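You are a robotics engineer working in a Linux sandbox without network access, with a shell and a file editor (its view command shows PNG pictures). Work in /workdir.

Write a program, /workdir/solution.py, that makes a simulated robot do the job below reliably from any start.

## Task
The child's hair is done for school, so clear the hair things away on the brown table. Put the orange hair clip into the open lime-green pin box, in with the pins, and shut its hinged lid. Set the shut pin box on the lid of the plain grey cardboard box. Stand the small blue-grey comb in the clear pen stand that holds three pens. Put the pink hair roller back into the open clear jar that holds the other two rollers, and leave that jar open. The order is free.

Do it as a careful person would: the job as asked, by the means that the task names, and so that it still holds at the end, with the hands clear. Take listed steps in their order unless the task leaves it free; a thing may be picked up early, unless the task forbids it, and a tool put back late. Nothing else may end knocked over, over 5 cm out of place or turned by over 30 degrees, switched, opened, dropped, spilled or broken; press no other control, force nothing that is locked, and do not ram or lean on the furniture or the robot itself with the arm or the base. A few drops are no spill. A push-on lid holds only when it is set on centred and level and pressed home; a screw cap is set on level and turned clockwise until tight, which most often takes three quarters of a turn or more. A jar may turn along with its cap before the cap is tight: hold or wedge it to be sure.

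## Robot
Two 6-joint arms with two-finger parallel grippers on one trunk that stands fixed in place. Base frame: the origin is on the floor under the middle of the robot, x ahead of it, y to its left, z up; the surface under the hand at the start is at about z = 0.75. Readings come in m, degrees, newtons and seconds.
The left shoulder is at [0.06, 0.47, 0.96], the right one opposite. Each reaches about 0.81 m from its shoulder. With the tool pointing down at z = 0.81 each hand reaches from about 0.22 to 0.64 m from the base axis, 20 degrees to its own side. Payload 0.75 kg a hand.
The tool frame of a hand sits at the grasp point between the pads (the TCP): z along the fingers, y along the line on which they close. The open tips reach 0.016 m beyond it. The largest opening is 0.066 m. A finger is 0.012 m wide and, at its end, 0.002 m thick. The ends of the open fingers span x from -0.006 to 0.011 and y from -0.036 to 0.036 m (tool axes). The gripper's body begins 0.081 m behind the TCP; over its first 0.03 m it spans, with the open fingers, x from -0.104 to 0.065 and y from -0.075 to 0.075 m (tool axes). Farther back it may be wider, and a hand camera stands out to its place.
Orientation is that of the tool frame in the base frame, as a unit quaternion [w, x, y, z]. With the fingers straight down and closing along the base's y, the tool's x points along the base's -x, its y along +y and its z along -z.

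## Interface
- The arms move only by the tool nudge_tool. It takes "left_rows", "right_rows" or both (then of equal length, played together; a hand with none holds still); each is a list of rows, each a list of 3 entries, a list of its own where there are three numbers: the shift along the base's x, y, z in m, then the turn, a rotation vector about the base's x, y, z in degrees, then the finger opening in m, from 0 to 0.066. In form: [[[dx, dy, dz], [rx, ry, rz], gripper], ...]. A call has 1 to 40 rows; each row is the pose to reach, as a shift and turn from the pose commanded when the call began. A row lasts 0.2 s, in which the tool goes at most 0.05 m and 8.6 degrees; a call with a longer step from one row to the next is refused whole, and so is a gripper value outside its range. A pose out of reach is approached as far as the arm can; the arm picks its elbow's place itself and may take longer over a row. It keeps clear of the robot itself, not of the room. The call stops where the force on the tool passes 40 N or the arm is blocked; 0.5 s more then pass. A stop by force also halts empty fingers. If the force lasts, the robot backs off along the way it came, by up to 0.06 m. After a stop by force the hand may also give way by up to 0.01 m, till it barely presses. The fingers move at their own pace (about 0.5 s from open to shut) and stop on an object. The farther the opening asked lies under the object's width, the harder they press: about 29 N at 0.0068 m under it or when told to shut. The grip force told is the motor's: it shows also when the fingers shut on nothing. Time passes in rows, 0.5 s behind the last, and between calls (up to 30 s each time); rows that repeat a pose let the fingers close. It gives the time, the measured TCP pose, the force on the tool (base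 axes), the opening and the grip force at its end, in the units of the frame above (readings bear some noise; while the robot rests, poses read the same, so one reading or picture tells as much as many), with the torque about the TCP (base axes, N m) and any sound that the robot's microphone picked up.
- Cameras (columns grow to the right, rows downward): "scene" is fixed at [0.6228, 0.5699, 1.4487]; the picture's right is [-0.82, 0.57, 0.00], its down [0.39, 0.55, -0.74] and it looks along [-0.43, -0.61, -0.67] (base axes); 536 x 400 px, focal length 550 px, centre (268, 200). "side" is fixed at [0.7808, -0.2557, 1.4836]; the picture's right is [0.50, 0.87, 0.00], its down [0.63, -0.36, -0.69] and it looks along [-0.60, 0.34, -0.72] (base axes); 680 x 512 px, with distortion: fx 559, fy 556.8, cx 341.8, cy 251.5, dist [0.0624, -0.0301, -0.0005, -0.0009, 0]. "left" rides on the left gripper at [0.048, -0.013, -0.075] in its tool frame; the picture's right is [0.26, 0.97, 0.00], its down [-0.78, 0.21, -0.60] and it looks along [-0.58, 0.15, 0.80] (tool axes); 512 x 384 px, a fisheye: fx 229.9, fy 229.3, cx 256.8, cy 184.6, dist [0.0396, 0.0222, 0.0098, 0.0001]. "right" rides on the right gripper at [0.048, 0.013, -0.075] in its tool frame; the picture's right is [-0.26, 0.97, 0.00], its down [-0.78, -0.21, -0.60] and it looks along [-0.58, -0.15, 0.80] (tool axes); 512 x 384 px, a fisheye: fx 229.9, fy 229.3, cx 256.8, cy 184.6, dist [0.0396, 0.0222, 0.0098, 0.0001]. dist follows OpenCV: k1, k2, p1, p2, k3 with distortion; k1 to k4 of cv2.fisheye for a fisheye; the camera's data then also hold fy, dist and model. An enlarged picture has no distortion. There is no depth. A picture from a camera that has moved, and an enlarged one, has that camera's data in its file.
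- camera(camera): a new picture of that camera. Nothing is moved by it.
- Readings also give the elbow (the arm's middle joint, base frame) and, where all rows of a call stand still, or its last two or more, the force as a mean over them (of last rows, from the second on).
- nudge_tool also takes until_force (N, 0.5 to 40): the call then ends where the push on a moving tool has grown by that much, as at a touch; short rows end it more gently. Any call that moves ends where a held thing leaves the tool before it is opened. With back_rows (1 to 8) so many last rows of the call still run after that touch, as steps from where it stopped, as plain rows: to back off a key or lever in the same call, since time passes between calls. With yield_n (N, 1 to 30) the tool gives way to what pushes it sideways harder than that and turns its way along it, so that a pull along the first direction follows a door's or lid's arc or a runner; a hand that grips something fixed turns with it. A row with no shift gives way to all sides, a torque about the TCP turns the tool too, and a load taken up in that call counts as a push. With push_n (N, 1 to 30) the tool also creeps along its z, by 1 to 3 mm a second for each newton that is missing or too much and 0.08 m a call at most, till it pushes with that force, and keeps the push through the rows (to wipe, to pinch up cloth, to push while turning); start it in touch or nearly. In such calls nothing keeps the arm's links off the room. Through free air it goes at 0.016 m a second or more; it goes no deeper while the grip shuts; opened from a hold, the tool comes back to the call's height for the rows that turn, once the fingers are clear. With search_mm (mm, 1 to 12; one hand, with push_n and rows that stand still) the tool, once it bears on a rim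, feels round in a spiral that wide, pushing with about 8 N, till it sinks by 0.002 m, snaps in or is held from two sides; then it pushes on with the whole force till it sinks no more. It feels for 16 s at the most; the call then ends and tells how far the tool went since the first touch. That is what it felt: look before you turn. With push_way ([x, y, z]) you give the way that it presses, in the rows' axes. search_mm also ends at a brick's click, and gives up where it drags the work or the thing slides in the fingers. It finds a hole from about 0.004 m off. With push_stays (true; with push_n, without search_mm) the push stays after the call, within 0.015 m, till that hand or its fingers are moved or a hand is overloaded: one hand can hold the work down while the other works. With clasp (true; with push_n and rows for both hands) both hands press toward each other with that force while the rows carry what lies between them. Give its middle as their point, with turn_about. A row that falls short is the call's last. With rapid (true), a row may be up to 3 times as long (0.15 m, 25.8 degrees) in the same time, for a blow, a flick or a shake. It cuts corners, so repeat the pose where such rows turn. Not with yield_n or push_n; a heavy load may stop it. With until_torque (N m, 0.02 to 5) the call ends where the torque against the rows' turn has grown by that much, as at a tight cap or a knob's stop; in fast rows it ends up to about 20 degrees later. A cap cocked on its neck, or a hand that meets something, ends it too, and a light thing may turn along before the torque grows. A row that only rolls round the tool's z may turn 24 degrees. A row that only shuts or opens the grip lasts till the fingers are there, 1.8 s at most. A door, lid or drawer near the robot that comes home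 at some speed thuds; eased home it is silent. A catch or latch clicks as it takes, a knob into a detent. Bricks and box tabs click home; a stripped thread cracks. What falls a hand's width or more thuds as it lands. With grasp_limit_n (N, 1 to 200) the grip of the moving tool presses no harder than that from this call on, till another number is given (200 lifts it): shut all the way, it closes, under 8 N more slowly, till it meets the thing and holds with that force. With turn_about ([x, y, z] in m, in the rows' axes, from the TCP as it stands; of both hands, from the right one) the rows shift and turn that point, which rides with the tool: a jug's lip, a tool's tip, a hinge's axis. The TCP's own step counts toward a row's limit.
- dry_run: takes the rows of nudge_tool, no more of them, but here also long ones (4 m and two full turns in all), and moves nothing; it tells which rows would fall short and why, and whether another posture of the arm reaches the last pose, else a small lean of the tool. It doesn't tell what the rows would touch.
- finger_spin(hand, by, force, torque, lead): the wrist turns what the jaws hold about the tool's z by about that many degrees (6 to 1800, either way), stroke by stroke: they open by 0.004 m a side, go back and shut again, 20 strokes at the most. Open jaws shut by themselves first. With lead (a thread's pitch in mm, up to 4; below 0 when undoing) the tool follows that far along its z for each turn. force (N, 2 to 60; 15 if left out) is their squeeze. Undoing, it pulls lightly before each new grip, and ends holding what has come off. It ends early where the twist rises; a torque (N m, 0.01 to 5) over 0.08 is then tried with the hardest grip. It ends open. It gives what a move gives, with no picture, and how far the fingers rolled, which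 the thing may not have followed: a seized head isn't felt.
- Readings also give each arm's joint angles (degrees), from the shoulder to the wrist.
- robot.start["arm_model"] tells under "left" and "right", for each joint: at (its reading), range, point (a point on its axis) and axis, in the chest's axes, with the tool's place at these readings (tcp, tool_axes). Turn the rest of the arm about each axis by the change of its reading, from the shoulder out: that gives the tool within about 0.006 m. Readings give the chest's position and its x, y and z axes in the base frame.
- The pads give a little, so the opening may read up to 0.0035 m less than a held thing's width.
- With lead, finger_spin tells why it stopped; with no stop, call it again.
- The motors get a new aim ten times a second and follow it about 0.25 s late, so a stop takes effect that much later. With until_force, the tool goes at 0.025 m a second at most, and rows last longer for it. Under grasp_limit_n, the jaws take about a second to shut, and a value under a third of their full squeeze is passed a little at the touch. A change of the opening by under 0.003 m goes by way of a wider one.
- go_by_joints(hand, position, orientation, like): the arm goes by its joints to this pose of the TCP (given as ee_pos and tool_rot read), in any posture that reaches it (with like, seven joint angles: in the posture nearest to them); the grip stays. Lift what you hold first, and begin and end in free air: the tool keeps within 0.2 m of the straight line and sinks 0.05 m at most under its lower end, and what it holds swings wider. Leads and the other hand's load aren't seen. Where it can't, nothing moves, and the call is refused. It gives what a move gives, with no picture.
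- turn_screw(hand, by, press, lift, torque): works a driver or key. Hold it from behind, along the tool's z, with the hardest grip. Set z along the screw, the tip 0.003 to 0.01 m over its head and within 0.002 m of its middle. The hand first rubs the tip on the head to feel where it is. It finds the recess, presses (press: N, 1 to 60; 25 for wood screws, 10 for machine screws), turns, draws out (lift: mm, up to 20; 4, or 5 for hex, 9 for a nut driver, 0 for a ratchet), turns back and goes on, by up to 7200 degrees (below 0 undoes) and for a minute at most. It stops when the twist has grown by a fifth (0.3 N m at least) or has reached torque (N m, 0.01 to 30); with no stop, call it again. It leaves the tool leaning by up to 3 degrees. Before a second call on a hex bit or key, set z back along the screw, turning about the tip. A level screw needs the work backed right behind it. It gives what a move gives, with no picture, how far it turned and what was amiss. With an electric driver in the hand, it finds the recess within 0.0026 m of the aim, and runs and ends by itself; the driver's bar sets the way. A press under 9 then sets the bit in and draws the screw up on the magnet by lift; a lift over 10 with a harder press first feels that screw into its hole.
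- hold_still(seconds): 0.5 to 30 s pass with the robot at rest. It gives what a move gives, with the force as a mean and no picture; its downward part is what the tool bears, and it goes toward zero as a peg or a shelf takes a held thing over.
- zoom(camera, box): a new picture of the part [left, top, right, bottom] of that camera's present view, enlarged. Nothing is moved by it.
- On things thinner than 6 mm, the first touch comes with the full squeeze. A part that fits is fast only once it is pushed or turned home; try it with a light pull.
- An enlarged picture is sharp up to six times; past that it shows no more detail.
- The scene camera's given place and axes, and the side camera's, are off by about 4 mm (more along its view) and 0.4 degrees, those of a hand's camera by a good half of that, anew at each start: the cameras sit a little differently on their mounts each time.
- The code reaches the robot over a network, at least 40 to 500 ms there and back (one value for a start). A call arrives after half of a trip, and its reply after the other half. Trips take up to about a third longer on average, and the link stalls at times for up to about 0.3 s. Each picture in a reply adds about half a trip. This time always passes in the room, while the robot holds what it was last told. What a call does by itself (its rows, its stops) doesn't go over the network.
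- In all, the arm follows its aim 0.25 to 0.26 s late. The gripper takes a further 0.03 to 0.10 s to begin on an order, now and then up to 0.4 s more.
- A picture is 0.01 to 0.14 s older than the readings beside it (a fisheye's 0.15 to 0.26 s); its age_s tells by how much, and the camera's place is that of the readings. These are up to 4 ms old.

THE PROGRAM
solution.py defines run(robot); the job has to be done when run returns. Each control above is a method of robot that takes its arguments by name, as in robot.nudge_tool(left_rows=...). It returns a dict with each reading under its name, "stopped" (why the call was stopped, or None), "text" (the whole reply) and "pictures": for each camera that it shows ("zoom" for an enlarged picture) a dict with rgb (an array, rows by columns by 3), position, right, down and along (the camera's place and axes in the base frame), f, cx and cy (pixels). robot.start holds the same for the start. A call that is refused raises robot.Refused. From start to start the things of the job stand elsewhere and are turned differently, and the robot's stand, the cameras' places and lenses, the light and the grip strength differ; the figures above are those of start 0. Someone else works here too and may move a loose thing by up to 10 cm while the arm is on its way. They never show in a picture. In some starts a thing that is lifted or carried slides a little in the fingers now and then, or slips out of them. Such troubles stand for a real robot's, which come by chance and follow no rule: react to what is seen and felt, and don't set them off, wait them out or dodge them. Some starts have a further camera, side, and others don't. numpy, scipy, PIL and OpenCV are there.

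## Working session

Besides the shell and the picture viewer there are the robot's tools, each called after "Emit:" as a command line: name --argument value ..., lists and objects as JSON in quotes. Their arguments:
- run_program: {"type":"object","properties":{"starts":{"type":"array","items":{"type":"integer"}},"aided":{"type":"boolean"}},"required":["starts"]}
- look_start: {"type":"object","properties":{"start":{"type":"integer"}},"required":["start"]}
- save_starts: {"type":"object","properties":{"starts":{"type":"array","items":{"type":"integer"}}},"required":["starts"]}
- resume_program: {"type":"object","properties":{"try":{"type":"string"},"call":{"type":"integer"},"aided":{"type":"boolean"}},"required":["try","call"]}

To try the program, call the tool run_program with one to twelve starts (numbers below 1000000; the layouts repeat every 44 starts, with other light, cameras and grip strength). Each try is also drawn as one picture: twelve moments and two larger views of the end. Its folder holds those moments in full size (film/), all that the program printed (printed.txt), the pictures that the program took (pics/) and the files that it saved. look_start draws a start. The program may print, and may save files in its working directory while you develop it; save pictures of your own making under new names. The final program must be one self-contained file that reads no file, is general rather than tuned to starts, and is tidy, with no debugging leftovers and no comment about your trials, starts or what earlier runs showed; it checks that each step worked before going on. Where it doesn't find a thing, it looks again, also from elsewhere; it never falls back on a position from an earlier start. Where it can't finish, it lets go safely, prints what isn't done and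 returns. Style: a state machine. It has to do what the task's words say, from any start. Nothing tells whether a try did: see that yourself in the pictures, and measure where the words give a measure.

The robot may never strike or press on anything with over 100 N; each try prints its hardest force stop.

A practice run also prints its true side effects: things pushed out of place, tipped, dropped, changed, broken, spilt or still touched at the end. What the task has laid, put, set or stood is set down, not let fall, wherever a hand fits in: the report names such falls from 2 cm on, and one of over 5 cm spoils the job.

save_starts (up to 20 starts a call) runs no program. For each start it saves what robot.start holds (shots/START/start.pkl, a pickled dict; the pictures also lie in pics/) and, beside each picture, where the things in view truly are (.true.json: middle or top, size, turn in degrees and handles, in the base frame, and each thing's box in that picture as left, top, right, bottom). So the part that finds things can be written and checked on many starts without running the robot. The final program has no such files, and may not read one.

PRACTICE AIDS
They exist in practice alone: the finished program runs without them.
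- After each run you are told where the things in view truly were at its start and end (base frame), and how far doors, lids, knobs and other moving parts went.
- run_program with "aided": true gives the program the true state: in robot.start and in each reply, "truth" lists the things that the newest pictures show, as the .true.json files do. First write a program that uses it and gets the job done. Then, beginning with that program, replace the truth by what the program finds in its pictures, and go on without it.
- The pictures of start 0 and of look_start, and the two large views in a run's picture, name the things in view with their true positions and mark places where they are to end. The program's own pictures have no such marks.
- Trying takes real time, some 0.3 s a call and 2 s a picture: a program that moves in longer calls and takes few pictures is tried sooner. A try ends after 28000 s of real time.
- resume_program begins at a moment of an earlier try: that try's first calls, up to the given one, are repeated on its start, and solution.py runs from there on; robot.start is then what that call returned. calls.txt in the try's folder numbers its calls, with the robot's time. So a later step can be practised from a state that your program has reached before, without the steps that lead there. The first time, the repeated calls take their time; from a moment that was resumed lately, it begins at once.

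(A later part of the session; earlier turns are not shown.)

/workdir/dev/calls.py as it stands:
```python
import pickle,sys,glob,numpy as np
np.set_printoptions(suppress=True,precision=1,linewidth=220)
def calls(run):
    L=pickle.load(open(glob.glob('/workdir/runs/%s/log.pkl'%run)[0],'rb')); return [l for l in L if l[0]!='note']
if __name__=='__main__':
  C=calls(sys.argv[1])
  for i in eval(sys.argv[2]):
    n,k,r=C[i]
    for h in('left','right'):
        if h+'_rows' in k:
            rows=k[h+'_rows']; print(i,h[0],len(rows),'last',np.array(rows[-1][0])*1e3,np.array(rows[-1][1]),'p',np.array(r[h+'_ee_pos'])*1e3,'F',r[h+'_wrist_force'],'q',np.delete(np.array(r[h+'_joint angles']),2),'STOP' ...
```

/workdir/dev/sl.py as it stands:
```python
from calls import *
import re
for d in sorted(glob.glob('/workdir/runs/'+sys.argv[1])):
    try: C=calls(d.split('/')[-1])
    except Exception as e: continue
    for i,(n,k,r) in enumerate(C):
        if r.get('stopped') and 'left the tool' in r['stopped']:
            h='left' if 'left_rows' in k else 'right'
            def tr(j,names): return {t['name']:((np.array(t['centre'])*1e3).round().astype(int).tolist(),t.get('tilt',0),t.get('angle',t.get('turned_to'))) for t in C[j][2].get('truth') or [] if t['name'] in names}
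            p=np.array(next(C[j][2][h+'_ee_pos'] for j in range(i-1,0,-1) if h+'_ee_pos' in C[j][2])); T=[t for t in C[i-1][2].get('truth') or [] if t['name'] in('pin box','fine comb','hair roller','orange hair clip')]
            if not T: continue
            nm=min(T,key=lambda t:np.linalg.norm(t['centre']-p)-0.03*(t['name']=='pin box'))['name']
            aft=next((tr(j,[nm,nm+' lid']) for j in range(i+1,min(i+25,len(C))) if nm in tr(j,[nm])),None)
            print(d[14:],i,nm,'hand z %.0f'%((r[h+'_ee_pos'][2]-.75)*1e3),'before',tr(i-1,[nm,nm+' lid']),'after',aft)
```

```bash
cd /workdir/dev; for s in 88 89 90 91 92 93 94 95; do echo "== $s"; grep -h -i "trouble\|Not done" ../runs/042_start$s/printed.txt | head; done; OMP_NUM_THREADS=1 python3 sl.py '042*' 2>&1 | tail -20; grep -h -i "force" ../runs/042_start90/calls.txt | head -5; cat rep.py | head -40
```

```text
== 88
== 89
== 90
== 91
== 92
== 93
== 94
== 95
import sys,glob,re,numpy as np
def nums(s): return np.array([float(x) for x in re.findall(r'-?\d+\.?\d*',s)])
for a in sys.argv[1:]:
  for d in sorted(glob.glob('/workdir/runs/%s*'%(a if '_' in a else '%03d_'%int(a)))):
    print('#####',d.split('/')[-1]); looks=[]; pend=[]; tb=False
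    for l in open(d+'/out.txt'):
        l=l.rstrip(); s=l.strip(); show=False
        if s.startswith('plan '):
            m=re.match(r'plan (.*?) (roller|comb|clip|pin box) -> (.*?) (left|right) (\S+) (.*)',s); t=re.findall(r'tilt (\d+)',m[6])
            pend.append('%s>%s %s%s'%(m[2],m[3].split()[0].replace('None','' if len(t)>1 else 'lid'),m[4][0],m[5])); continue
        if s.startswith('Traceback'): tb=True
        if s.startswith('real'): tb=False
        if tb or s.startswith(('Trouble','>>','!!','Not done','real')) or 'LOST' in s or 'SLID' in s or 'False' in s or 'thud' in s: show=True
        if s.startswith('lowered'): e=nums(s.split('err')[1]); show=np.abs(e[:2]).max()>2.6 or abs(e[2])>3.5
        if s.startswith('follow') and 'LOST' not in s: e=nums(s.split('[')[1]); show=np.hypot(*e[:2])>4 or e[3]<0.26
        if s.startswith('look'): looks.append(s.split()[1]+('F' if 'False' in s else '')); show=False
        if s.startswith('confirm grey'): show=False
        if s.startswith('>>'):
            e=nums(s[s.index('['):]); show=np.linalg.norm(e[:3])>5.5 or (e[-1]>4 and 'comb' not in s and 'clip' not in s)
        if s.startswith('real'): s+=' looks '+' '.join(looks)
        if s.startswith('pin box (') or (s.count('|')>2): show=s.count('|')<6 or min(nums(' '.join(re.findall(r'q(\S+)',s))))<0.2
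        if s.startswith('rings'): show=not s.startswith(('rings 2','rings 3'))
        if show and pend: print(' ',' | '.join(pend)); pend=[]
        if show: print('     ',re.sub(r'\s+',' ',s)[:150])
```

```bash
cd /workdir && cat src/10_base.py src/20_view.py src/30_arm.py
```

```text
import copy
import itertools
from collections import Counter, namedtuple

import cv2
import numpy as np
from scipy.ndimage import binary_fill_holes, gaussian_filter1d, minimum_filter1d
from scipy.spatial import cKDTree
from scipy.spatial.transform import Rotation

TABLE = 0.75
UP = np.array([0.0, 0.0, 1.0])
DOWNWARD = np.diag([-1.0, 1.0, -1.0])
RAD = np.pi / 180


class Trouble(Exception):
    """A step did not work out; the state machine decides what to try next."""


# ---------------------------------------------------------------- geometry

def turn(axis, angle):
    """Rotation matrices about coordinate axis 0, 1 or 2, for any array of angles."""
    angle = np.asarray(angle, float)
    i, j = (axis + 1) % 3, (axis + 2) % 3
    R = np.zeros(angle.shape + (3, 3))
    R[..., axis, axis] = 1
    R[..., i, i] = R[..., j, j] = np.cos(angle)
    R[..., j, i] = np.sin(angle)
    R[..., i, j] = -R[..., j, i]
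    return R


def from_rotvec(v):
    return Rotation.from_rotvec(v).as_matrix()


def to_rotvec(R):
    return Rotation.from_matrix(R).as_rotvec()


def wrap(angle):
    return (angle + np.pi) % (2 * np.pi) - np.pi


def norm(v):
    return np.linalg.norm(v, axis=-1)


def unit(v):
    return v / (norm(v)[..., None] + 1e-12)


def blur(image, sigma):
    return cv2.GaussianBlur(image, (0, 0), sigma)


def grid(*axes):
    """Every combination of the given values, one a row."""
    return np.stack(np.meshgrid(*axes, indexing="ij"), -1).reshape(-1, len(axes)).astype(float)


class Pose:
    """A rigid transform, or an array of them."""

    def __init__(self, p=(0, 0, 0), R=np.eye(3)):
        p, R = np.asarray(p, float), np.asarray(R, float)
        shape = np.broadcast_shapes(p.shape[:-1], R.shape[:-2])
        self.p, self.R = np.broadcast_to(p, shape + (3,)), np.broadcast_to(R, shape + (3, 3))

    def __matmul__(self, other):
        return Pose(self.p + (self.R @ other.p[..., None])[..., 0], self.R @ other.R)

    def __getitem__(self, index):
        return Pose(self.p[index], self.R[index])

    def __len__(self):
        return len(self.p)

    def inv(self):
        R = self.R.swapaxes(-1, -2)
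        return Pose(-(R @ self.p[..., None])[..., 0], R)

    def apply(self, points):
        return points @ self.R.swapaxes(-1, -2) + self.p[..., None, :]

    def shifted(self, by):
        return Pose(self.p + by, self.R)

    def nudged(self, step):
        """Shifted by step[:3] and turned about its own origin by the rotation vector step[3:]."""
        return Pose(self.p + step[..., :3], from_rotvec(step[..., 3:]) @ self.R)

    def step_to(self, other):
        return np.concatenate([other.p - self.p, to_rotvec(other.R @ self.R.swapaxes(-1, -2))], -1)

    @property
    def yaw(self):
        return np.arctan2(self.R[..., 1, 0], self.R[..., 0, 0])


def standing(x, y, yaw=0.0, z=TABLE):
    return Pose(np.stack(np.broadcast_arrays(x, y, z), -1), turn(2, yaw))


def upright(pose):
    return abs(pose.R[2, 2]) > 0.7


def kalman(x, P, H, innovation, noise):
    gain = P @ H.T @ np.linalg.inv(H @ P @ H.T + noise)
    P = P - gain @ H @ P
    return x + gain @ innovation, (P + P.T) / 2


# ---------------------------------------------------------------- pictures

class View:
    """A picture with its lens and its camera's pose."""

    def __init__(self, picture):
        self.rgb = picture["rgb"]
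        u, _, vt = np.linalg.svd(np.array([picture[k] for k in ("right", "down", "along")], float).T)
        self.pose = Pose(picture["position"], u @ vt)
        self.f = np.array([picture["f"], picture.get("fy", picture["f"])], float)
        self.c = np.array([picture["cx"], picture["cy"]], float) - 0.5
        self.lens = picture.get("model")
        self.k = np.array(picture.get("dist", ()), float)
        self.hidden = np.zeros(self.rgb.shape[:2], np.uint8)
        self.wood = None
        self.cues = {}

    def at(self, pose):
        view = copy.copy(self)
        view.pose = pose
        return view

    def pixels(self, X):
        """Pixels of points given in the camera's frame."""
        if self.lens == "fisheye":
            r = np.hypot(X[..., 0], X[..., 1]) + 1e-12
            t = np.minimum(np.arctan2(r, X[..., 2]), 1.6)
            u = X[..., :2] * (t * np.polyval(np.r_[self.k[::-1], 1], t * t) / r)[..., None]
        else:
            u = X[..., :2] / np.maximum(X[..., 2:], 1e-4)
            if self.lens:
                k1, k2, p1, p2, k3 = self.k
                x, y = np.clip(u[..., 0], -1.2, 1.2), np.clip(u[..., 1], -1.2, 1.2)
                r2 = x * x + y * y
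                g = 1 + r2 * (k1 + r2 * (k2 + r2 * k3))
                u = np.stack([x * g + 2 * p1 * x * y + p2 * (r2 + 2 * x * x),
                              y * g + p1 * (r2 + 2 * y * y) + 2 * p2 * x * y], -1)
        return u * self.f + self.c

    def project(self, points):
        return self.pixels((points - self.pose.p) @ self.pose.R)

    def sample(self, image, points):
        """The image's values where a 2-d array of world points is seen, zero outside it."""
        px = np.clip(self.project(points), -1e4, 1e4).astype(np.float32)
        return cv2.remap(image, px[..., 0], px[..., 1], cv2.INTER_LINEAR)

    def hide(self, points):
        """Marks the outline of these points as covered."""
        px = self.project(points[(points - self.pose.p) @ self.pose.R[:, 2] > 0.002])
        if len(px) > 2:
            cv2.fillConvexPoly(self.hidden, cv2.convexHull(np.int32(np.clip(px, -3000, 3000))), 1)
        self.cues.pop(View.shown, None)

    def find_wood(self):
        """The table's typical colour in this picture, against which all colours are judged."""
        spots = grid(np.arange(0.25, 0.7, 0.006), np.arange(-0.3, 0.4, 0.006), [TABLE]).reshape(75, -1, 3)
        colours = self.sample(blur(self.rgb, 1) * (1 - self.hidden[..., None]), spots).reshape(-1, 3)
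        colours = np.float32(colours[colours.min(1) > 25])
        self.wood = np.float32([125, 97, 82])
        if len(colours) > 50:
            by_redness = colours[np.argsort(colours[:, 0] / colours[:, 1])]
            self.wood = np.median(by_redness[int(0.55 * len(colours)):int(0.85 * len(colours))], 0)

    def relative(self, smooth=0.6):
        """Red, green and blue, each relative to the table's."""
        if self.wood is None:
            self.find_wood()
        return (blur(self.rgb.astype(np.float32), smooth) + 1) / self.wood

    def tones(self, smooth=0.6):
        """Log brightness, red over green and green over blue."""
        L = np.log(self.relative(smooth))
        return L.mean(-1), L[..., 0] - L[..., 1], L[..., 1] - L[..., 2]

    def shown(self):
        return 1 - cv2.dilate(self.hidden, np.ones((3, 3), np.uint8))

    def cue(self, function):
        """A function of the whole picture, worked out once."""
        if function not in self.cues:
            self.cues[function] = np.float32(function(self))
        return self.cues[function]

    def bare(self):
        """Pixels that look like the bare table."""
        light, rg, gb = self.tones()
        return (light > -0.55) & (light < 0.45) & (rg > -0.16) & (rg < 0.22) & (np.abs(gb) < 0.15) & (self.hidden == 0)


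class TableMap:
    """A top view of the table's wood grain; matching a picture to it tells where its camera truly is."""

    ORIGIN = np.array([0.1, -0.55])
    SHAPE = (850, 1200)
    CELL = 0.001

    def __init__(self):
        self.total = np.zeros(self.SHAPE, np.float32)
        self.weight = np.zeros(self.SHAPE, np.float32)
        self.grain = np.zeros(self.SHAPE, np.float32)
        self.top = np.zeros(self.SHAPE, np.uint8)
        self.random = np.random.default_rng(0)

    def _window(self, view):
        height = view.pose.p[2] - TABLE
        middle = view.pose.p[:2] + view.pose.R[:2, 2] * height
        reach = min(0.1 + 1.2 * height, 0.3 + 0.15 * height)
        low, high = (np.clip((middle + s * reach - self.ORIGIN) / self.CELL, lo, np.array(self.SHAPE) - 60 + lo)
                     .astype(int) // 2 * 2 for s, lo in ((-1, 0), (1, 60)))
        return slice(low[0], high[0]), slice(low[1], high[1])

    @staticmethod
    def _texture(view):
        bare = cv2.erode(view.bare().astype(np.uint8), np.ones((3, 3), np.uint8), borderValue=0)
        grey = np.log(view.rgb.astype(np.float32) @ np.float32([0.4, 0.45, 0.15]) + 5)
        return np.dstack([grey, bare.astype(np.float32)])

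    def _flatten(self, view, texture, window):
        """The picture's grain on the map's cells: band-passed, of even contrast, with its weight."""
        xs, ys = (self.ORIGIN[i] + self.CELL * np.arange(window[i].start, window[i].stop) for i in (0, 1))
        points = grid(xs, ys, [TABLE]).reshape(len(xs), len(ys), 3)
        grey, bare = view.sample(texture, points).transpose(2, 0, 1)
        footprint = ((points - view.pose.p) ** 2).sum(-1) / (view.pose.p[2] - TABLE) / view.f[0]
        mask = ((bare > 0.99) & (footprint < 0.004)).astype(np.float32)
        wide = blur(mask, 5)
        grain = blur(grey * mask, 1) / (blur(mask, 1) + 1e-4) - blur(grey * mask, 5) / (wide + 1e-4)
        mask *= wide > 0.5
        contrast = np.sqrt(blur(grain * grain * mask, 7.5) / (blur(mask, 7.5) + 1e-4) + 0.008 ** 2)
        weight = (mask / (1 + (footprint / 0.0018) ** 2)).astype(np.float32)
        return (np.clip(grain / contrast, -3, 3) * mask).astype(np.float32), weight, points

    def add(self, view):
        grain, weight, points = self._flatten(view, self._texture(view), tuple(slice(0, n) for n in self.SHAPE))
        brown = view.sample(np.float32(view.bare() & (view.tones(1.5)[1] > -0.07)), points) > 0.9
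        brown = cv2.morphologyEx(np.uint8(brown & (weight > 0)), cv2.MORPH_OPEN, np.ones((13, 13), np.uint8))
        _, labels, stats, _ = cv2.connectedComponentsWithStats(brown)
        if len(stats) < 2:
            return
        large = np.isin(labels, 1 + np.flatnonzero(stats[1:, 4] > 0.25 * stats[1:, 4].max()))
        top = cv2.fillConvexPoly(np.zeros(self.SHAPE, np.uint8), cv2.convexHull(cv2.findNonZero(np.uint8(large))), 1)
        cv2.fillConvexPoly(self.top, cv2.convexHull(cv2.findNonZero(self.top | top)), 1)
        weight *= cv2.erode(top, np.ones((7, 7), np.uint8))
        self.total += grain * weight
        self.weight += weight
        self.grain = self.total / (self.weight + 0.1)

    def covers(self, spots, margin):
        """Which spots lie on the table's top, that far from its edge."""
        inside = cv2.distanceTransform(self.top, cv2.DIST_L2, 3) * self.CELL
        i, j = np.clip((spots - self.ORIGIN) / self.CELL, 0, np.array(self.SHAPE) - 1).astype(int).T
        return inside[i, j] > margin

    def _search(self, view, texture, spread):
        """The likeliest camera pose, from the match scores of many small patches."""
        window = self._window(view)
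        grain, weight, points = (a[::2, ::2] for a in self._flatten(view, texture, window))
        half, far = 10, 28
        padded = np.pad(self.grain[::2, ::2], far + half)
        scores, centres = [], []
        for i in range(half, grain.shape[0] - half, half + 2):
            for j in range(half, grain.shape[1] - half, half + 2):
                patch = np.s_[i - half:i + half + 1, j - half:j + half + 1]
                if (weight[patch] > 0).mean() < 0.5:
                    continue
                a, b, size = window[0].start // 2 + i, window[1].start // 2 + j, 2 * (far + half) + 1
                score = cv2.matchTemplate(padded[a:a + size, b:b + size], grain[patch] * weight[patch], cv2.TM_CCORR)
                score[[0, -1]] = score[:, [0, -1]] = 0
                scores.append(cv2.resize(score, None, fx=2, fy=2, interpolation=cv2.INTER_CUBIC))
                centres.append(points[i, j])
        if len(scores) < 8:
            return view.pose
        scores, centres = np.array(scores), np.float32(centres)
        rays = np.float32(centres - view.pose.p).T

        def rate(steps):
            d = np.float32(from_rotvec(steps[:, 3:])) @ rays
            eye = np.float32(view.pose.p + steps[:, :3])
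            run = (TABLE - eye[:, 2:]) / np.minimum(d[:, 2], -1e-3)
            u, v = (np.clip((eye[:, k:k + 1] + d[:, k] * run - centres[:, k]) / self.CELL + 2 * far + 1,
                            0, 4 * far + 1).astype(np.int32) for k in (0, 1))
            return scores[np.arange(len(scores)), u, v].sum(1)

        tries = 6 if np.trace(spread[3:, 3:]) > (1.5 * RAD) ** 2 else 1
        steps = self.random.multivariate_normal(np.zeros(6), spread, (tries, 5000))
        rating, steps = np.concatenate([rate(s) for s in steps]), steps.reshape(-1, 6)
        height = view.pose.p[2] - TABLE
        for keep, kids, scale in ((50 * tries, 20, 1), (25 * tries, 30, 0.7), (10 * tries, 50, 0.4), (10, 100, 0.2)):
            steps = steps[np.argsort(-rating)[:keep]]
            noise = self.random.normal(size=(keep, kids, 6)) * [0.002, 0.002, 0.003, 0.012, 0.012, 0.012] * scale
            noise[..., :2] += noise[..., [4, 3]] * [0.9 * height, -0.9 * height]
            noise[:, 0] = 0
            steps = steps[:, None] + noise
            rating = rate(steps.reshape(-1, 6)).reshape(keep, kids)
            steps, rating = steps[np.arange(keep), rating.argmax(1)], rating.max(1)
        return view.pose.nudged(steps[rating.argmax()])

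    def _align(self, view, texture):
        """Dense alignment; gives the pose, its covariance and how well the grain agrees."""
        window = self._window(view)
        known, trust = self.grain[window], self.weight[window] / (self.weight[window] + 0.3)
        for _ in range(6):
            grain, weight, points = self._flatten(view, texture, window)
            agree = blur(grain * known, 8) / np.sqrt(blur(grain * grain, 8) * blur(known * known, 8) + 1e-3)
            both = cv2.erode((weight * trust > 0).astype(np.uint8), np.ones((3, 3), np.uint8))
            w = weight * trust * both * np.clip(agree, 0, 1) ** 2
            use = w > 0.01
            use[1::2] = False
            if use.sum() < 1000:
                return view.pose, None, 0.0
            d, w = points[use] - view.pose.p, w[use][:, None]

            def slopes(image):
                gx, gy = (g[use] / self.CELL for g in np.gradient(image))
                g = np.stack([gx, gy, -(gx * d[:, 0] + gy * d[:, 1]) / d[:, 2]], -1)
                return np.hstack([g, np.cross(d, g)])

            A, B = slopes(known), slopes(grain)
            H = (A * w).T @ B
            H = (H + H.T) / 2
            if np.linalg.eigvalsh(H)[0] <= 0:
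                return view.pose, None, 0.0
            step = np.linalg.solve(H, ((A + B) / 2 * w).T @ (grain - known)[use])
            view = view.at(view.pose.nudged(step))
            if norm(step[:3]) < 2e-4 and norm(step[3:]) < 1e-3:
                break
        w = weight * (trust > 0.2)
        match = (grain * known * w).sum() / np.sqrt((grain * grain * w).sum() * (known * known * w).sum() + 1e-9)
        return view.pose, 4 * np.linalg.inv(H), match

    def locate(self, view, spread):
< truncated lines 348-369 >
...rom its tip: half its width, and its inner and outer face beyond half the opening.
FINGER = np.array([[0.0, 0.0052, 0.0, 0.0023], [0.01, 0.0083, 0.0007, 0.007], [0.03, 0.0145, 0.002, 0.0165],
                   [0.05, 0.0205, 0.003, 0.025], [0.062, 0.026, 0.003, 0.027], [0.1, 0.026, 0.003, 0.027]])
TIP_OUTLINE = np.array([[0.0109, 0.0166, -0.03], [0.0052, 0.0023, 0], [0.0052, 0, 0], [-0.0045, 0, 0],
                        [-0.0147, 0.0027, -0.03]])


# In an arm with a straighter elbow than this, friction alone reads as a large force while shoulder and elbow turn
# against each other.
STRETCHED = 48 * RAD


def bent(q, least):
    """Joint positions drawn in towards the shoulder until the elbow is bent by at least so much."""
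    return q + np.maximum(least - q[..., 2:3], 0) * [0, -0.43, 1, 0, -0.57, 0]


def unstretched(path):
    """The path, continued until the arm is no longer stretched: up by the shoulder, then down by the elbow."""
    last, lack = path[-1], STRETCHED - path[-1, 2]
    if lack <= 0:
        return path
    lifted = last + [0, -0.43 * lack - 0.01, -0.005, 0, 0.43 * lack, 0]
    return np.vstack([path, np.linspace(last, lifted, 5)[1:], np.linspace(lifted, bent(last, STRETCHED), 6)[1:]])


def strain(q):
    """The cost of a stretched arm."""
    return 3 * np.clip((STRETCHED + 8 * RAD - q[..., 2]) / (20 * RAD), 0, None) ** 2


class Arm:
    """One arm: its kinematics, what its joints' friction does, and how far its readings are off."""

    def __init__(self, robot, name):
        self.robot, self.name = robot, name
        model = robot.start["arm_model"][name]
        point = np.array(model["point"])
        self.shoulder = point[1] + robot.start["chest position"]
        upper = point[3] - point[1]
        self.lengths = norm(upper), norm(point[5] - point[3]), norm(np.array(model["tcp"]) - point[5])
        self.crook = np.arctan2(norm(upper[:2]), upper[2]) - model["at"][1] * RAD
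        low, high = np.array(model["range"])[[0, 1, 3, 4, 5, 6]].T
        self.low = np.maximum(low + 4, [-180, -180, 29, -180, 12, -180]) * RAD
        self.high = (high - [4, 2.5, 25, 4, 4, 4]) * RAD
        self.clicked = False
        self.read(robot.start)
        self.asked = min(self.opening, FULLY_OPEN)
        self.mount = (self.reading @ TIPS).inv() @ View(robot.start["pictures"][name]).pose

        # Friction: a joint's aim leads it the way it last moved, and must cross a dead band to turn it round.
        self.band = np.array([0.13, 1.3, 0.38, 0.13, 0.2, 0.15]) * RAD
        self._assume_rest(np.array([0, 0.6, 0, 0, 0, 0]))

        # Joint offsets (6), the map's frame against the base (6), the camera's mount (6), sag (2).
        self.errors = np.zeros(20)
        self.error_cov = np.diag(np.r_[[3 * RAD] * 6, [0.006] * 3, [0.4 * RAD] * 3,
                                       [0.0025] * 3, [0.25 * RAD] * 3, [1.5 * RAD] * 2] ** 2)
        tcp = self._slopes(lambda e: self.true_pose(self.q, e))[:3] * (np.arange(20) < 6)
        self.errors, self.error_cov = kalman(self.errors, self.error_cov, tcp, np.zeros(3), 0.006 ** 2 * np.eye(3))

    def read(self, reply):
        w, x, y, z = reply[self.name + "_tool_rot"]
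        self.reading = Pose(reply[self.name + "_ee_pos"], Rotation.from_quat([x, y, z, w]).as_matrix())
        self.q = self.inverse(self.reading)
        self.opening, self.push = reply[self.name + "_opening"], reply[self.name + "_wrist_force"][2]
        self.clicked = self.clicked or "click" in str(reply.get("heard"))

    # Kinematics of the TCP, in the robot's own frame.

    def _links(self, q):
        swing = turn(2, q[..., 0])
        upper, fore = swing @ turn(1, q[..., 1] + self.crook), swing @ turn(1, q[..., 1] + q[..., 2])
        return upper, fore, fore @ turn(2, q[..., 3]) @ turn(1, q[..., 4]) @ turn(2, q[..., 5])

    def forward(self, q):
        links = self._links(q)
        return Pose(self.shoulder + sum(n * M[..., 2] for n, M in zip(self.lengths, links)), links[2])

    def skeleton(self, q):
        """Shoulder, elbow, wrist and TCP."""
        steps = [n * M[..., 2] for n, M in zip(self.lengths, self._links(q))]
        return self.shoulder + np.cumsum(np.stack([0 * steps[0]] + steps, -2), -2)

    def inverse(self, pose):
        a, b, c = self.lengths
        wrist = pose.p - c * pose.R[..., 2] - self.shoulder
        bend = np.arccos(np.clip((norm(wrist) ** 2 - a * a - b * b) / (2 * a * b), -1, 1))
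        lean = np.arctan2(norm(wrist[..., :2]), wrist[..., 2]) - np.arctan2(b * np.sin(bend), a + b * np.cos(bend))
        swing = np.arctan2(wrist[..., 1], wrist[..., 0])
        W = (turn(2, swing) @ turn(1, lean + bend)).swapaxes(-1, -2) @ pose.R
        return np.stack([swing, lean - self.crook, bend + self.crook, np.arctan2(W[..., 1, 2], W[..., 0, 2]),
                         np.arccos(np.clip(W[..., 2, 2], -1, 1)), np.arctan2(W[..., 2, 1], -W[..., 2, 0])], -1)

    def slack(self, q):
        """How far the joints are from their limits, a straight elbow and a straight wrist; below 0 is out."""
        return np.minimum(q - self.low, self.high - q).min(-1)

    # The hand's true pose, in the map's frame.

    def _load(self, q):
        """Gravity's pull on each joint, about 1 in a middling posture."""
        upper, fore = np.sin(q[..., 1] + self.crook), np.sin(q[..., 1] + q[..., 2])
        return np.stack(np.broadcast_arrays(0, upper + 0.6 * fore, fore, 0, 0, 0), -1)

    def _offsets(self, q, errors):
        return errors[:6] + (self._load(q) - 1) * np.r_[0, errors[18:], 0, 0, 0]

    @staticmethod
    def _map_frame(errors):
        middle = Pose([0.45, 0, TABLE])
        return middle.nudged(errors[6:12]) @ middle.inv()

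    def true_pose(self, q, errors=None):
        errors = self.errors if errors is None else errors
        return self._map_frame(errors) @ self.forward(q + self._offsets(q, errors)) @ TIPS

    def joints_for(self, pose):
        q = self.inverse(self._map_frame(self.errors).inv() @ pose @ TIPS.inv())
        return q - self._offsets(q, self.errors)

    def raised(self, q, rise, slant=0):
        """Joint positions on the hand's way up, at first on a slant, as nearly as the joints allow."""
        heights = np.linspace(0, rise, 2 + int(rise / 0.014))[:, None]
        path = self.joints_for(self.true_pose(q).shifted(heights * UP + np.minimum(heights, 0.05) * slant))
        path = bent(np.where(np.abs(path - q).max(0) < 1.2, path, q), min(q[2] - 0.5 * RAD, STRETCHED))
        return np.clip(path, np.minimum(self.low, q), np.maximum(self.high, q))

    @property
    def pose(self):
        return self.true_pose(self.q)

    def lens_pose(self, errors=None):
        """The camera's pose in the hand's frame."""
        return self.mount.nudged((self.errors if errors is None else errors)[12:18])

    def _camera(self, errors):
        return self.true_pose(self.q, errors) @ self.lens_pose(errors)

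    def _slopes(self, pose_of):
        here = pose_of(self.errors)
        return np.array([here.step_to(pose_of(self.errors + e)) for e in 1e-5 * np.eye(20)]).T / 1e-5

    def hide_in(self, view):
        """Marks what this arm covers in a fixed camera's picture."""
        joints, cube = self.skeleton(self.q), grid(*[[-1, 1]] * 3)
        for a, b in zip(joints[:2], joints[1:]):
            view.hide(np.vstack([a + 0.05 * cube, b + 0.05 * cube]))
        view.hide(self.pose.apply(np.vstack([cube * [0.085, 0.075, 0.05] + [-0.03, 0, -0.15],
                                             cube * [0.015, 0.045, 0.005], cube * 0.04 + [0, 0, -0.22]])))

    def hide_fingers(self, view):
        """Marks what the fingers and their rail cover in this hand's own picture."""
        own = view.at(self.lens_pose())
        back, half, inner, outer = np.array([np.interp(np.arange(0, 0.1, 0.005), FINGER[:, 0], c) for c in FINGER.T])
        for side in (-1, 1):
            own.hide(np.vstack([np.stack([s * (x + 0.0004), side * (self.opening / 2 + y), 0.0004 - back], -1)
                                for s in (-1, 1) for x, y in ((half, inner), (0.003 + 0.55 * half, outer))]))
        rows, columns = np.indices(view.hidden.shape)
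        view.hidden[(rows > 0.8 * len(rows)) | (np.hypot(columns - view.c[0], rows - view.c[1]) > 1.1 * view.f[0])] = 1

    def find_fingertips(self, views):
        """Learns how the camera sits on its mount from the outline of the fully open fingers."""
        red, _, blue = np.mean([v.rgb for v in views], 0, dtype=np.float32).transpose(2, 0, 1)
        backdrop = blur(np.minimum(red + 1.5 * np.abs(red - blue), 190), 0.7)
        own, shift = views[0].at(self.lens_pose()), np.zeros(3)
        for span, count in ((0.007, 19), (0.001, 7), (0.0003, 7)):
            shifts = shift + grid(*[np.linspace(-span, span, count)] * 3)
            contrast = 0
            for side, (start, points) in itertools.product((1, -1), ((0, 16), (2, 6), (3, 16))):
                ends = (TIP_OUTLINE[start:start + 2] + [0, FULLY_OPEN / 2, 0]) * [1, side, 1]
                px = np.float32(own.project(np.linspace(*ends, points + 2)[1:-1] - shifts[:, None]))
                out = np.float32(side * unit(px[:, -1:] - px[:, :1])[..., ::-1] * [-1, 1])
                outside, inside = (cv2.remap(backdrop, px + s * out, None, cv2.INTER_LINEAR) for s in (1, -1))
                contrast = contrast + (outside - inside).sum(1)
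            shift = shifts[contrast.argmax()]
        H = self._slopes(lambda e: self.lens_pose(e).inv())[:3]
        self.errors, self.error_cov = kalman(self.errors, self.error_cov, H, -shift @ own.pose.R,
                                             0.0004 ** 2 * np.eye(3))

    def locate(self, view, table):
        """Finds the true pose of this hand's picture on the map and learns the arm's errors from it."""
        self.reading = view.pose @ (TIPS @ self.mount).inv()
        self.q = self.inverse(self.reading)
        self.hide_fingers(view)
        H, before = self._slopes(self._camera), self.errors
        found = table.locate(view.at(self._camera(before)), H @ self.error_cov @ H.T)
        if found:
            noise = found[1] + np.diag([0.0002 ** 2] * 3 + [(0.06 * RAD) ** 2] * 3)
            for _ in range(2):
                H = self._slopes(self._camera)
                miss = self._camera(self.errors).step_to(found[0]) + H @ (self.errors - before)
                self.errors, cov = kalman(before, self.error_cov, H, miss, noise)
            self.error_cov = cov
        view.pose = self._camera(self.errors)
        return found is not None

    # Moving.

    def _without_droop(self, q):
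        return q - self._load(q) * np.array([0, 1.2, 0.4, 0, 0, 0]) * RAD

    def _assume_rest(self, way):
        self.way, self.lead = way, way * self.band
        self.aim = self.forward(self._without_droop(self.q) + self.lead)

    def _send(self, aims, **options):
        """Plays the joints' aims as rows, in as many calls as that takes; gives why it stopped, if it did."""
        poses = self.forward(np.array(aims))
        index = 0
        while index < len(poses):
            rows, last = [], np.zeros(6)
            while index < len(poses) and len(rows) < 36 and norm(last[3:]) < 110 * RAD:
                step = self.aim.step_to(poses[index])
                parts = int(max(norm(step[:3] - last[:3]) / 0.048, norm(step[3:] - last[3:]) / (8.2 * RAD))) + 1
                rows += list(np.linspace(last, step, parts + 1)[1:])
                last, index = step, index + 1
            rows = [[r[:3].tolist(), (r[3:] / RAD).tolist(), self.asked] for r in rows]
            reply = self.robot.nudge_tool(**{self.name + "_rows": rows}, **options)
            self.read(reply)
            self.aim = poses[index - 1]
            if reply["stopped"]:
                return reply["stopped"]
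        return None

    def follow(self, path, touching=False, retries=4):
        """Runs through joint positions, with the aims leading by as much as friction holds the joints back."""
        start = self.q
        way, last, aims = self.way, start, []
        for q in path:
            moves = np.abs(q - last) > 0.05 * RAD
            way, last = np.where(moves, np.sign(q - last), way), np.where(moves, q, last)
            aims.append(self._without_droop(q) + self.lead + (way - self.way) * self.band)
        stopped = self._send(aims)
        travel = np.abs(self.q - start)
        self.error_cov[range(6), range(6)] += (0.12 * RAD) ** 2 * np.minimum(travel / (15 * RAD), 3)
        self.error_cov[range(6, 9), range(6, 9)] += 0.0004 ** 2 * min(travel.max() / (15 * RAD), 3)
        if stopped:
            self._assume_rest(np.zeros(6))
            if "force" in stopped and self.q[2] < STRETCHED + 4 * RAD and retries and not touching:
                return self.follow(path[norm(path - self.q).argmin():], retries=retries - 1)
            raise Trouble(f"the {self.name} arm stopped: {stopped}")
        self.way, self.lead = way, aims[-1] - self._without_droop(path[-1] if touching else self.q)

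    def line_to(self, goal, speed=0.012):
        """The joint positions along a straight line; speed is in metres a row."""
        step = self.pose.step_to(goal)
        count = int(max(norm(step[:3]) / speed, norm(step[3:]) / (5 * RAD))) + 1
        return self.joints_for(self.pose.nudged(np.linspace(0, 1, count + 1)[1:, None] * step))

    def move(self, goal, speed=0.012, within=None, touching=False):
        """Goes straight to the goal; with within, corrects until it is that near, height counting half."""
        path = self.line_to(goal, speed)
        if self.slack(path).min() < min(-2 * RAD, self.slack(self.q) - RAD):
            raise Trouble(f"the {self.name} arm can't reach along that line")
        self.follow(path, touching)
        for _ in range(4 if within else 0):
            if norm((goal.p - self.pose.p) * [1, 1, 0.5]) < within:
                break
            self.follow(self.line_to(goal, 0.002))

    def grip(self, opening, force=SQUEEZE):
        """Sets the fingers and waits for them; gives the opening that they reach."""
        self.asked = float(np.clip(opening, 0, FULLY_OPEN))
        rows = [[[0, 0, 0], [0, 0, 0], self.asked]] * 3
        for _ in range(2):
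            reply = self.robot.nudge_tool(**{self.name + "_rows": rows}, grasp_limit_n=force)
            self.read(reply)
            if not reply["stopped"]:
                break
            self._assume_rest(np.zeros(6))
        return self.opening

    def open(self):
        if self.asked < FULLY_OPEN:
            self.grip(FULLY_OPEN)

    def touch_down(self, start, farthest):
        """Sinks from the start in short moves until the hand or its load bears on something; tells whether it does."""
        bearing = max(self.push + 2.5, BEARING)
        for depth in np.arange(0.0025, farthest, 0.0025):
            self.move(start.shifted(-depth * UP), touching=True)
            if self.push > bearing:
                return True
        return False
```

```bash
cd /workdir/dev && python3 rep.py 42; ls ../runs/042_start90; head -c 600 ../runs/042_start90/printed.txt; cat sl.py | head -30
```

```text
##### 042_start88
  roller>jar l5.5 | comb>stand l3.3 | clip>pin r2.7
      hold #118 SLID 11.3 q 0.50 0.65 0.66 [ 2.1 1.4 -2.7] 7.8°
  pin box>lid r0.4 | pin box>grey l4.5
      real 331 s, cpu 37 s, calls 191 looks 75F 77
##### 042_start89
  roller> r8.7
      lowered #52 err [ 2.1 2.8 -1.2] 1.3°
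  roller>jar l5.2 | comb>stand l2.8 | pin box> r10.8 | clip>pin r3.0
      hold #189 SLID 11.2 q 0.48 0.56 0.62 [-2.1 -1.2 7.6] -6.0°
  pin box>lid r1.1 | pin box>grey l5.2
      hold #247 SLID 59.2 q 0.21 0.47 0.47 [-1.2 0.4 0.7] -5.3°
      real 472 s, cpu 57 s, calls 271 looks 116
##### 042_start90
  roller>jar l5.8 | comb>stand l3.5
      !! stopped 75 stopped in row 2 (left hand): the force on the tool passed its limit at 40 e113
  clip>pin r3.1
      lowered #112 err [0.7 0.2 4. ] 0.3°
      hold #120 SLID 11.2 q 0.41 0.57 0.56 [ 1.6 0.3 -4.1] 4.0°
  pin box>lid r0.4
      >> #143-144 orange hair clip [7. 1. 0.] yaw 128.0 129.0 tilt 0
      >> #143-144 pin box [7. 2. 0.] yaw 98.0 98.0 tilt 0
      follow pin box #153 [8.1 2.4] -0.5° q0.48 lid 1.6
  pin box>grey l5.6
      real 341 s, cpu 38 s, calls 198 looks 69 77F 79 174F
##### 042_start91
  roller>jar l7.0 | comb>stand l2.9 | pin box> r7.0
      lowered #129 err [ 2.3 3.6 -1.6] 1.3°
  clip>pin r3.1 | pin box>lid l0.7 | pin box>grey l4.6
      real 407 s, cpu 46 s, calls 238 looks 11F 79F 177
##### 042_start92
  roller> r8.5 | roller>jar l5.2 | comb>stand l2.8 | clip>pin r3.6 | pin box>lid r0.5 | pin box> r9.7 | pin box>grey l5.2
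      lowered #253 err [ 2.8 -2.3 0.3] 0.9°
      real 435 s, cpu 51 s, calls 264 looks 5F 111F 204 235
##### 042_start93
  roller> r8.7 | roller>jar l5.3 | comb>stand l3.4
      !! stopped 110 stopped in row 1 (left hand): the force on the tool passed its limit at 40 e116
  clip>pin r2.9 | pin box>lid r0.4 | pin box>grey r5.1
      lowered #219 err [ 2.8 2.3 -0.1] 1.4°
      real 407 s, cpu 48 s, calls 230 looks 15
##### 042_start94
  roller> r8.5
      lowered #52 err [ 3.2 2.8 -0.3] 1.1°
  roller>jar l5.5 | comb>stand l2.8 | clip>pin r5.8 | pin box>lid r1.1 | pin box> r9.8
      hold #211 SLID 58.9 q 0.13 0.33 0.28 [0.9 0.3 0.9] 5.2°
  pin box>grey l4.6
      hold #250 SLID 59.1 q 0.36 0.51 0.51 [-1.2 -0.2 0.5] -3.6°
      real 418 s, cpu 46 s, calls 273 looks 11F 45 114
##### 042_start95
  roller> r8.6 | roller>jar l5.3 | comb>stand l3.7 | clip>pin r5.6
      lowered #149 err [ 2.7 1.1 -0.4] 1.0°
      hold #154 SLID 11.6 q 0.34 0.45 0.53 [-2.1 -1.4 4.2] -3.4°
      hold #157 SLID 11.5 q 0.46 0.56 0.62 [ 2.8 1.4 -6.5] 6.6°
  pin box>lid r0.9 | pin box> r9.7 | pin box>grey l4.7
      real 445 s, cpu 51 s, calls 273 looks 157 159F 212F 247 249
calls.txt
film
film.png
log.pkl
out.txt
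pics
printed.txt
snap0_survey.pkl
snap100_choose.pkl
snap101_pick.pkl
snap116_deliver.pkl
snap129_verify.pkl
snap135_choose.pkl
snap135_shut.pkl
snap147_verify.pkl
snap153_choose.pkl
snap154_pick.pkl
snap168_deliver.pkl
snap191_verify.pkl
snap196_choose.pkl
snap196_finish.pkl
snap25_choose.pkl
snap25_pick.pkl
snap39_deliver.pkl
snap56_verify.pkl
snap62_choose.pkl
snap62_pick.pkl
snap78_deliver.pkl
snap93_verify.pkl
solution.py
table0.pkl
table1.pkl
from calls import *
import re
for d in sorted(glob.glob('/workdir/runs/'+sys.argv[1])):
    try: C=calls(d.split('/')[-1])
    except Exception as e: continue
    for i,(n,k,r) in enumerate(C):
        if r.get('stopped') and 'left the tool' in r['stopped']:
            h='left' if 'left_rows' in k else 'right'
            def tr(j,names): return {t['name']:((np.array(t['centre'])*1e3).round().astype(int).tolist(),t.get('tilt',0),t.get('angle',t.get('turned_to'))) for t in C[j][2].get('truth') or [] if t['name'] in names}
            p=np.array(next(C[j][2][h+'_ee_pos'] for j in range(i-1,0,-1) if h+'_ee_pos' in C[j][2])); T=[t for t in C[i-1][2].get('truth') or [] if t['name'] in('pin box','fine comb','hair roller','orange hair clip')]
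            if not T: continue
            nm=min(T,key=lambda t:np.linalg.norm(t['centre']-p)-0.03*(t['name']=='pin box'))['name']
            aft=next((tr(j,[nm,nm+' lid']) for j in range(i+1,min(i+25,len(C))) if nm in tr(j,[nm])),None)
            print(d[14:],i,nm,'hand z %.0f'%((r[h+'_ee_pos'][2]-.75)*1e3),'before',tr(i-1,[nm,nm+' lid']),'after',aft)
```

```bash
cd /workdir/dev && python3 calls.py 042_start90 'range(66,80)'; python3 calls.py 042_start93 'range(102,113)'; python3 calls.py 042_start88 'range(66,78)'; sed -n 1,12p ../src/30_arm.py
```

```text
66 l 3 last [0. 0. 0.] [0 0 0] p [340.7 253.8 844.9] F [-0.9, 0.8, 5.1] q [  32.3   18.4  110.1   10.8   61.7 -147.8] 
67 l 3 last [ -4.5  -6.4 -34. ] [-0.7 -1.3 -0.3] p [337.1 247.7 812.3] F [3.0, -1.3, 6.2] q [  33.3   21.9  112.3   11.8   54.8 -148.5] 
68 l 3 last [  0.8   0.5 -15.3] [-0.1 -0.5  0.1] p [336.7 248.5 796.9] F [2.7, -1.9, 5.6] q [  33.4   23.7  113.1   11.9   51.8 -149. ] 
70 l 3 last [  0.3   0.3 -17.2] [0.  0.  0.3] p [338.1 248.5 779.4] F [2.2, -2.7, 5.4] q [  33.4   26.1  113.4   12.2   48.7 -149.5] 
71 l 2 last [ 3.9 -3.  -5.5] [-0.3 -0.3  0.1] p [336.6 248.2 771. ] F [-8.3, 5.6, 6.5] q [  33.4   27.3  113.6   12.8   47.6 -150. ] 
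72 l 1 last [-0.2  1.5 -1.7] [0.6 0.4 0.1] p [336.9 247.8 770.9] F [-12.5, 7.8, 7.4] q [  33.4   27.6  113.1   12.8   48.3 -149.9] 
73 l 1 last [-3.5  2.6 -4.8] [0.3 0.3 0.1] p [337.2 247.8 770.5] F [-1.2, -0.1, 16.4] q [  33.5   27.6  113.1   12.6   48.  -148.9] 
74 l 3 last [0. 0. 0.] [0 0 0] p [337.2 248.2 770.6] F [-3.4, 2.0, 15.9] q [  33.4   27.6  113.2   12.7   48.1 -149. ] 
75 l 3 last [0. 0. 0.] [0 0 0] p [337.3 249.7 771.1] F [5.8, -1.9, 0.0] q [  33.2   27.6  113.2   12.5   48.3 -149.4] STOP
76 l 3 last [0. 0. 0.] [0 0 0] p [337.2 249.4 771.1] F [-0.4, 0.5, -0.4] q [  33.3   27.6  113.2   12.4   48.2 -149.1] 
78 l 6 last [ 2.6 -2.2 39.2] [-0.9 -1.3 -0. ] p [336.  249.7 799.1] F [-1.0, 0.7, -11.3] q [  33.4   23.3  113.1   11.7   52.4 -147.5] 
102 l 3 last [  0.3  -0.3 -12.6] [-0.3  0.4 -0.2] p [261.9 145.3 796.5] F [0.3, -3.5, 6.8] q [ 60.3  22.  115.3  -6.3  39.8  67.6] 
104 l 3 last [  1.1  -0.4 -18.3] [-0.2 -0.4 -0.1] p [262.1 145.1 777.8] F [-0.9, 0.3, 6.2] q [ 60.1  24.7 115.7  -6.6  36.6  67.8] 
105 l 2 last [-1.2 -1.5 -7.7] [-0.1 -0.4 -0.4] p [263.  144.3 769.7] F [0.1, -0.5, 6.7] q [ 60.3  25.9 115.7  -7.4  35.   68.6] 
106 l 1 last [-0.6  0.2 -2.1] [0.  0.1 0.1] p [262.9 144.  769.1] F [1.9, -2.8, 6.9] q [ 60.3  26.  115.9  -7.4  34.5  68.5] 
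107 l 1 last [ 2.8 -5.   0.1] [-0.7 -0.4 -0. ] p [262.5 144.1 766.6] F [-5.3, 12.9, 6.9] q [ 60.4  26.4 115.8  -7.7  34.5  69. ] 
108 l 1 last [-1.9  5.8 -5.2] [0.6 0.5 0.2] p [262.6 143.6 766.6] F [2.9, -7.3, 17.8] q [ 60.5  26.3 115.9  -8.   34.1  69.3] 
109 l 3 last [0. 0. 0.] [0 0 0] p [262.8 146.1 766.4] F [-3.3, 3.1, 17.8] q [ 60.2  26.2 116.2  -7.7  34.2  68.7] 
110 l 3 last [0. 0. 0.] [0 0 0] p [263.3 146.4 766.6] F [-1.8, 2.9, -0.4] q [ 60.1  26.2 116.2  -7.6  34.2  68.3] STOP
111 l 3 last [0. 0. 0.] [0 0 0] p [263.1 146.5 766.6] F [-0.7, -1.5, -0.4] q [ 60.1  26.2 116.2  -7.5  34.2  68.1] 
66 l 3 last [0. 0. 0.] [0 0 0] p [297.  200.1 841.8] F [3.4, -4.0, 4.3] q [  45.6   18.1  110.6    6.6   58.7 -139.7] 
67 l 3 last [-11.   -2.3 -35.7] [-0.9 -0.5 -0.2] p [287.6 198.1 809.4] F [3.6, -2.4, 6.8] q [  46.8   20.8  114.3    7.5   50.9 -139.9] 
68 l 3 last [  1.6   0.8 -16.3] [0.1 0.4 0.3] p [288.1 197.8 791.8] F [2.3, -4.2, 6.4] q [  46.6   23.4  114.4    8.2   48.4 -141. ] 
70 l 3 last [ -2.1  -1.  -16.7] [ 0.1 -0.  -0.1] p [287.  198.2 775.9] F [4.5, -2.4, 7.1] q [  46.7   25.6  114.8    8.4   45.9 -141.2] 
71 l 2 last [ 1.5  0.7 -8.8] [-0.2  0.   0.3] p [285.2 199.4 766. ] F [-3.8, 3.6, 9.5] q [  46.6   27.2  114.8    9.1   45.1 -142.1] 
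72 l 1 last [ 5.2 -6.4  0.8] [-0.7 -1.3  0.1] p [285.5 198.9 765.9] F [-8.8, 11.5, 18.3] q [  46.7   27.2  114.8    8.9   44.8 -142.1] 
73 l 3 last [0. 0. 0.] [0 0 0] p [289.1 194.2 765.7] F [-2.1, 0.8, 11.1] q [  46.8   27.4  114.3    9.    44.  -141.2] 
74 l 3 last [0. 0. 0.] [0 0 0] p [289.4 194.3 765.7] F [-7.1, 6.7, 8.1] q [  46.9   27.4  114.3    8.8   44.  -140.7] 
76 l 6 last [ 6.9 -7.6 48.5] [-1.8 -2.1  0.8] p [292.3 191.7 798.3] F [-2.1, 2.5, -10.2] q [  46.9   22.6  113.8    7.8   48.1 -139.1] 
# ---------------------------------------------------------------- arms

# A hand's frame has the tool's axes and its origin midway between the fingertips.
TIPS = Pose([0.003, 0, 0.016])
FULLY_OPEN, FIRST_TOUCH, SQUEEZE = 0.066, 2, 20
# An upward force that is more than the joints' friction reads while the hand sinks.
BEARING = 9

# A finger by distance from its tip: half its width, and its inner and outer face beyond half the opening.
FINGER = np.array([[0.0, 0.0052, 0.0, 0.0023], [0.01, 0.0083, 0.0007, 0.007], [0.03, 0.0145, 0.002, 0.0165],
                   [0.05, 0.0205, 0.003, 0.025], [0.062, 0.026, 0.003, 0.027], [0.1, 0.026, 0.003, 0.027]])
TIP_OUTLINE = np.array([[0.0109, 0.0166, -0.03], [0.0052, 0.0023, 0], [0.0052, 0, 0], [-0.0045, 0, 0],
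```

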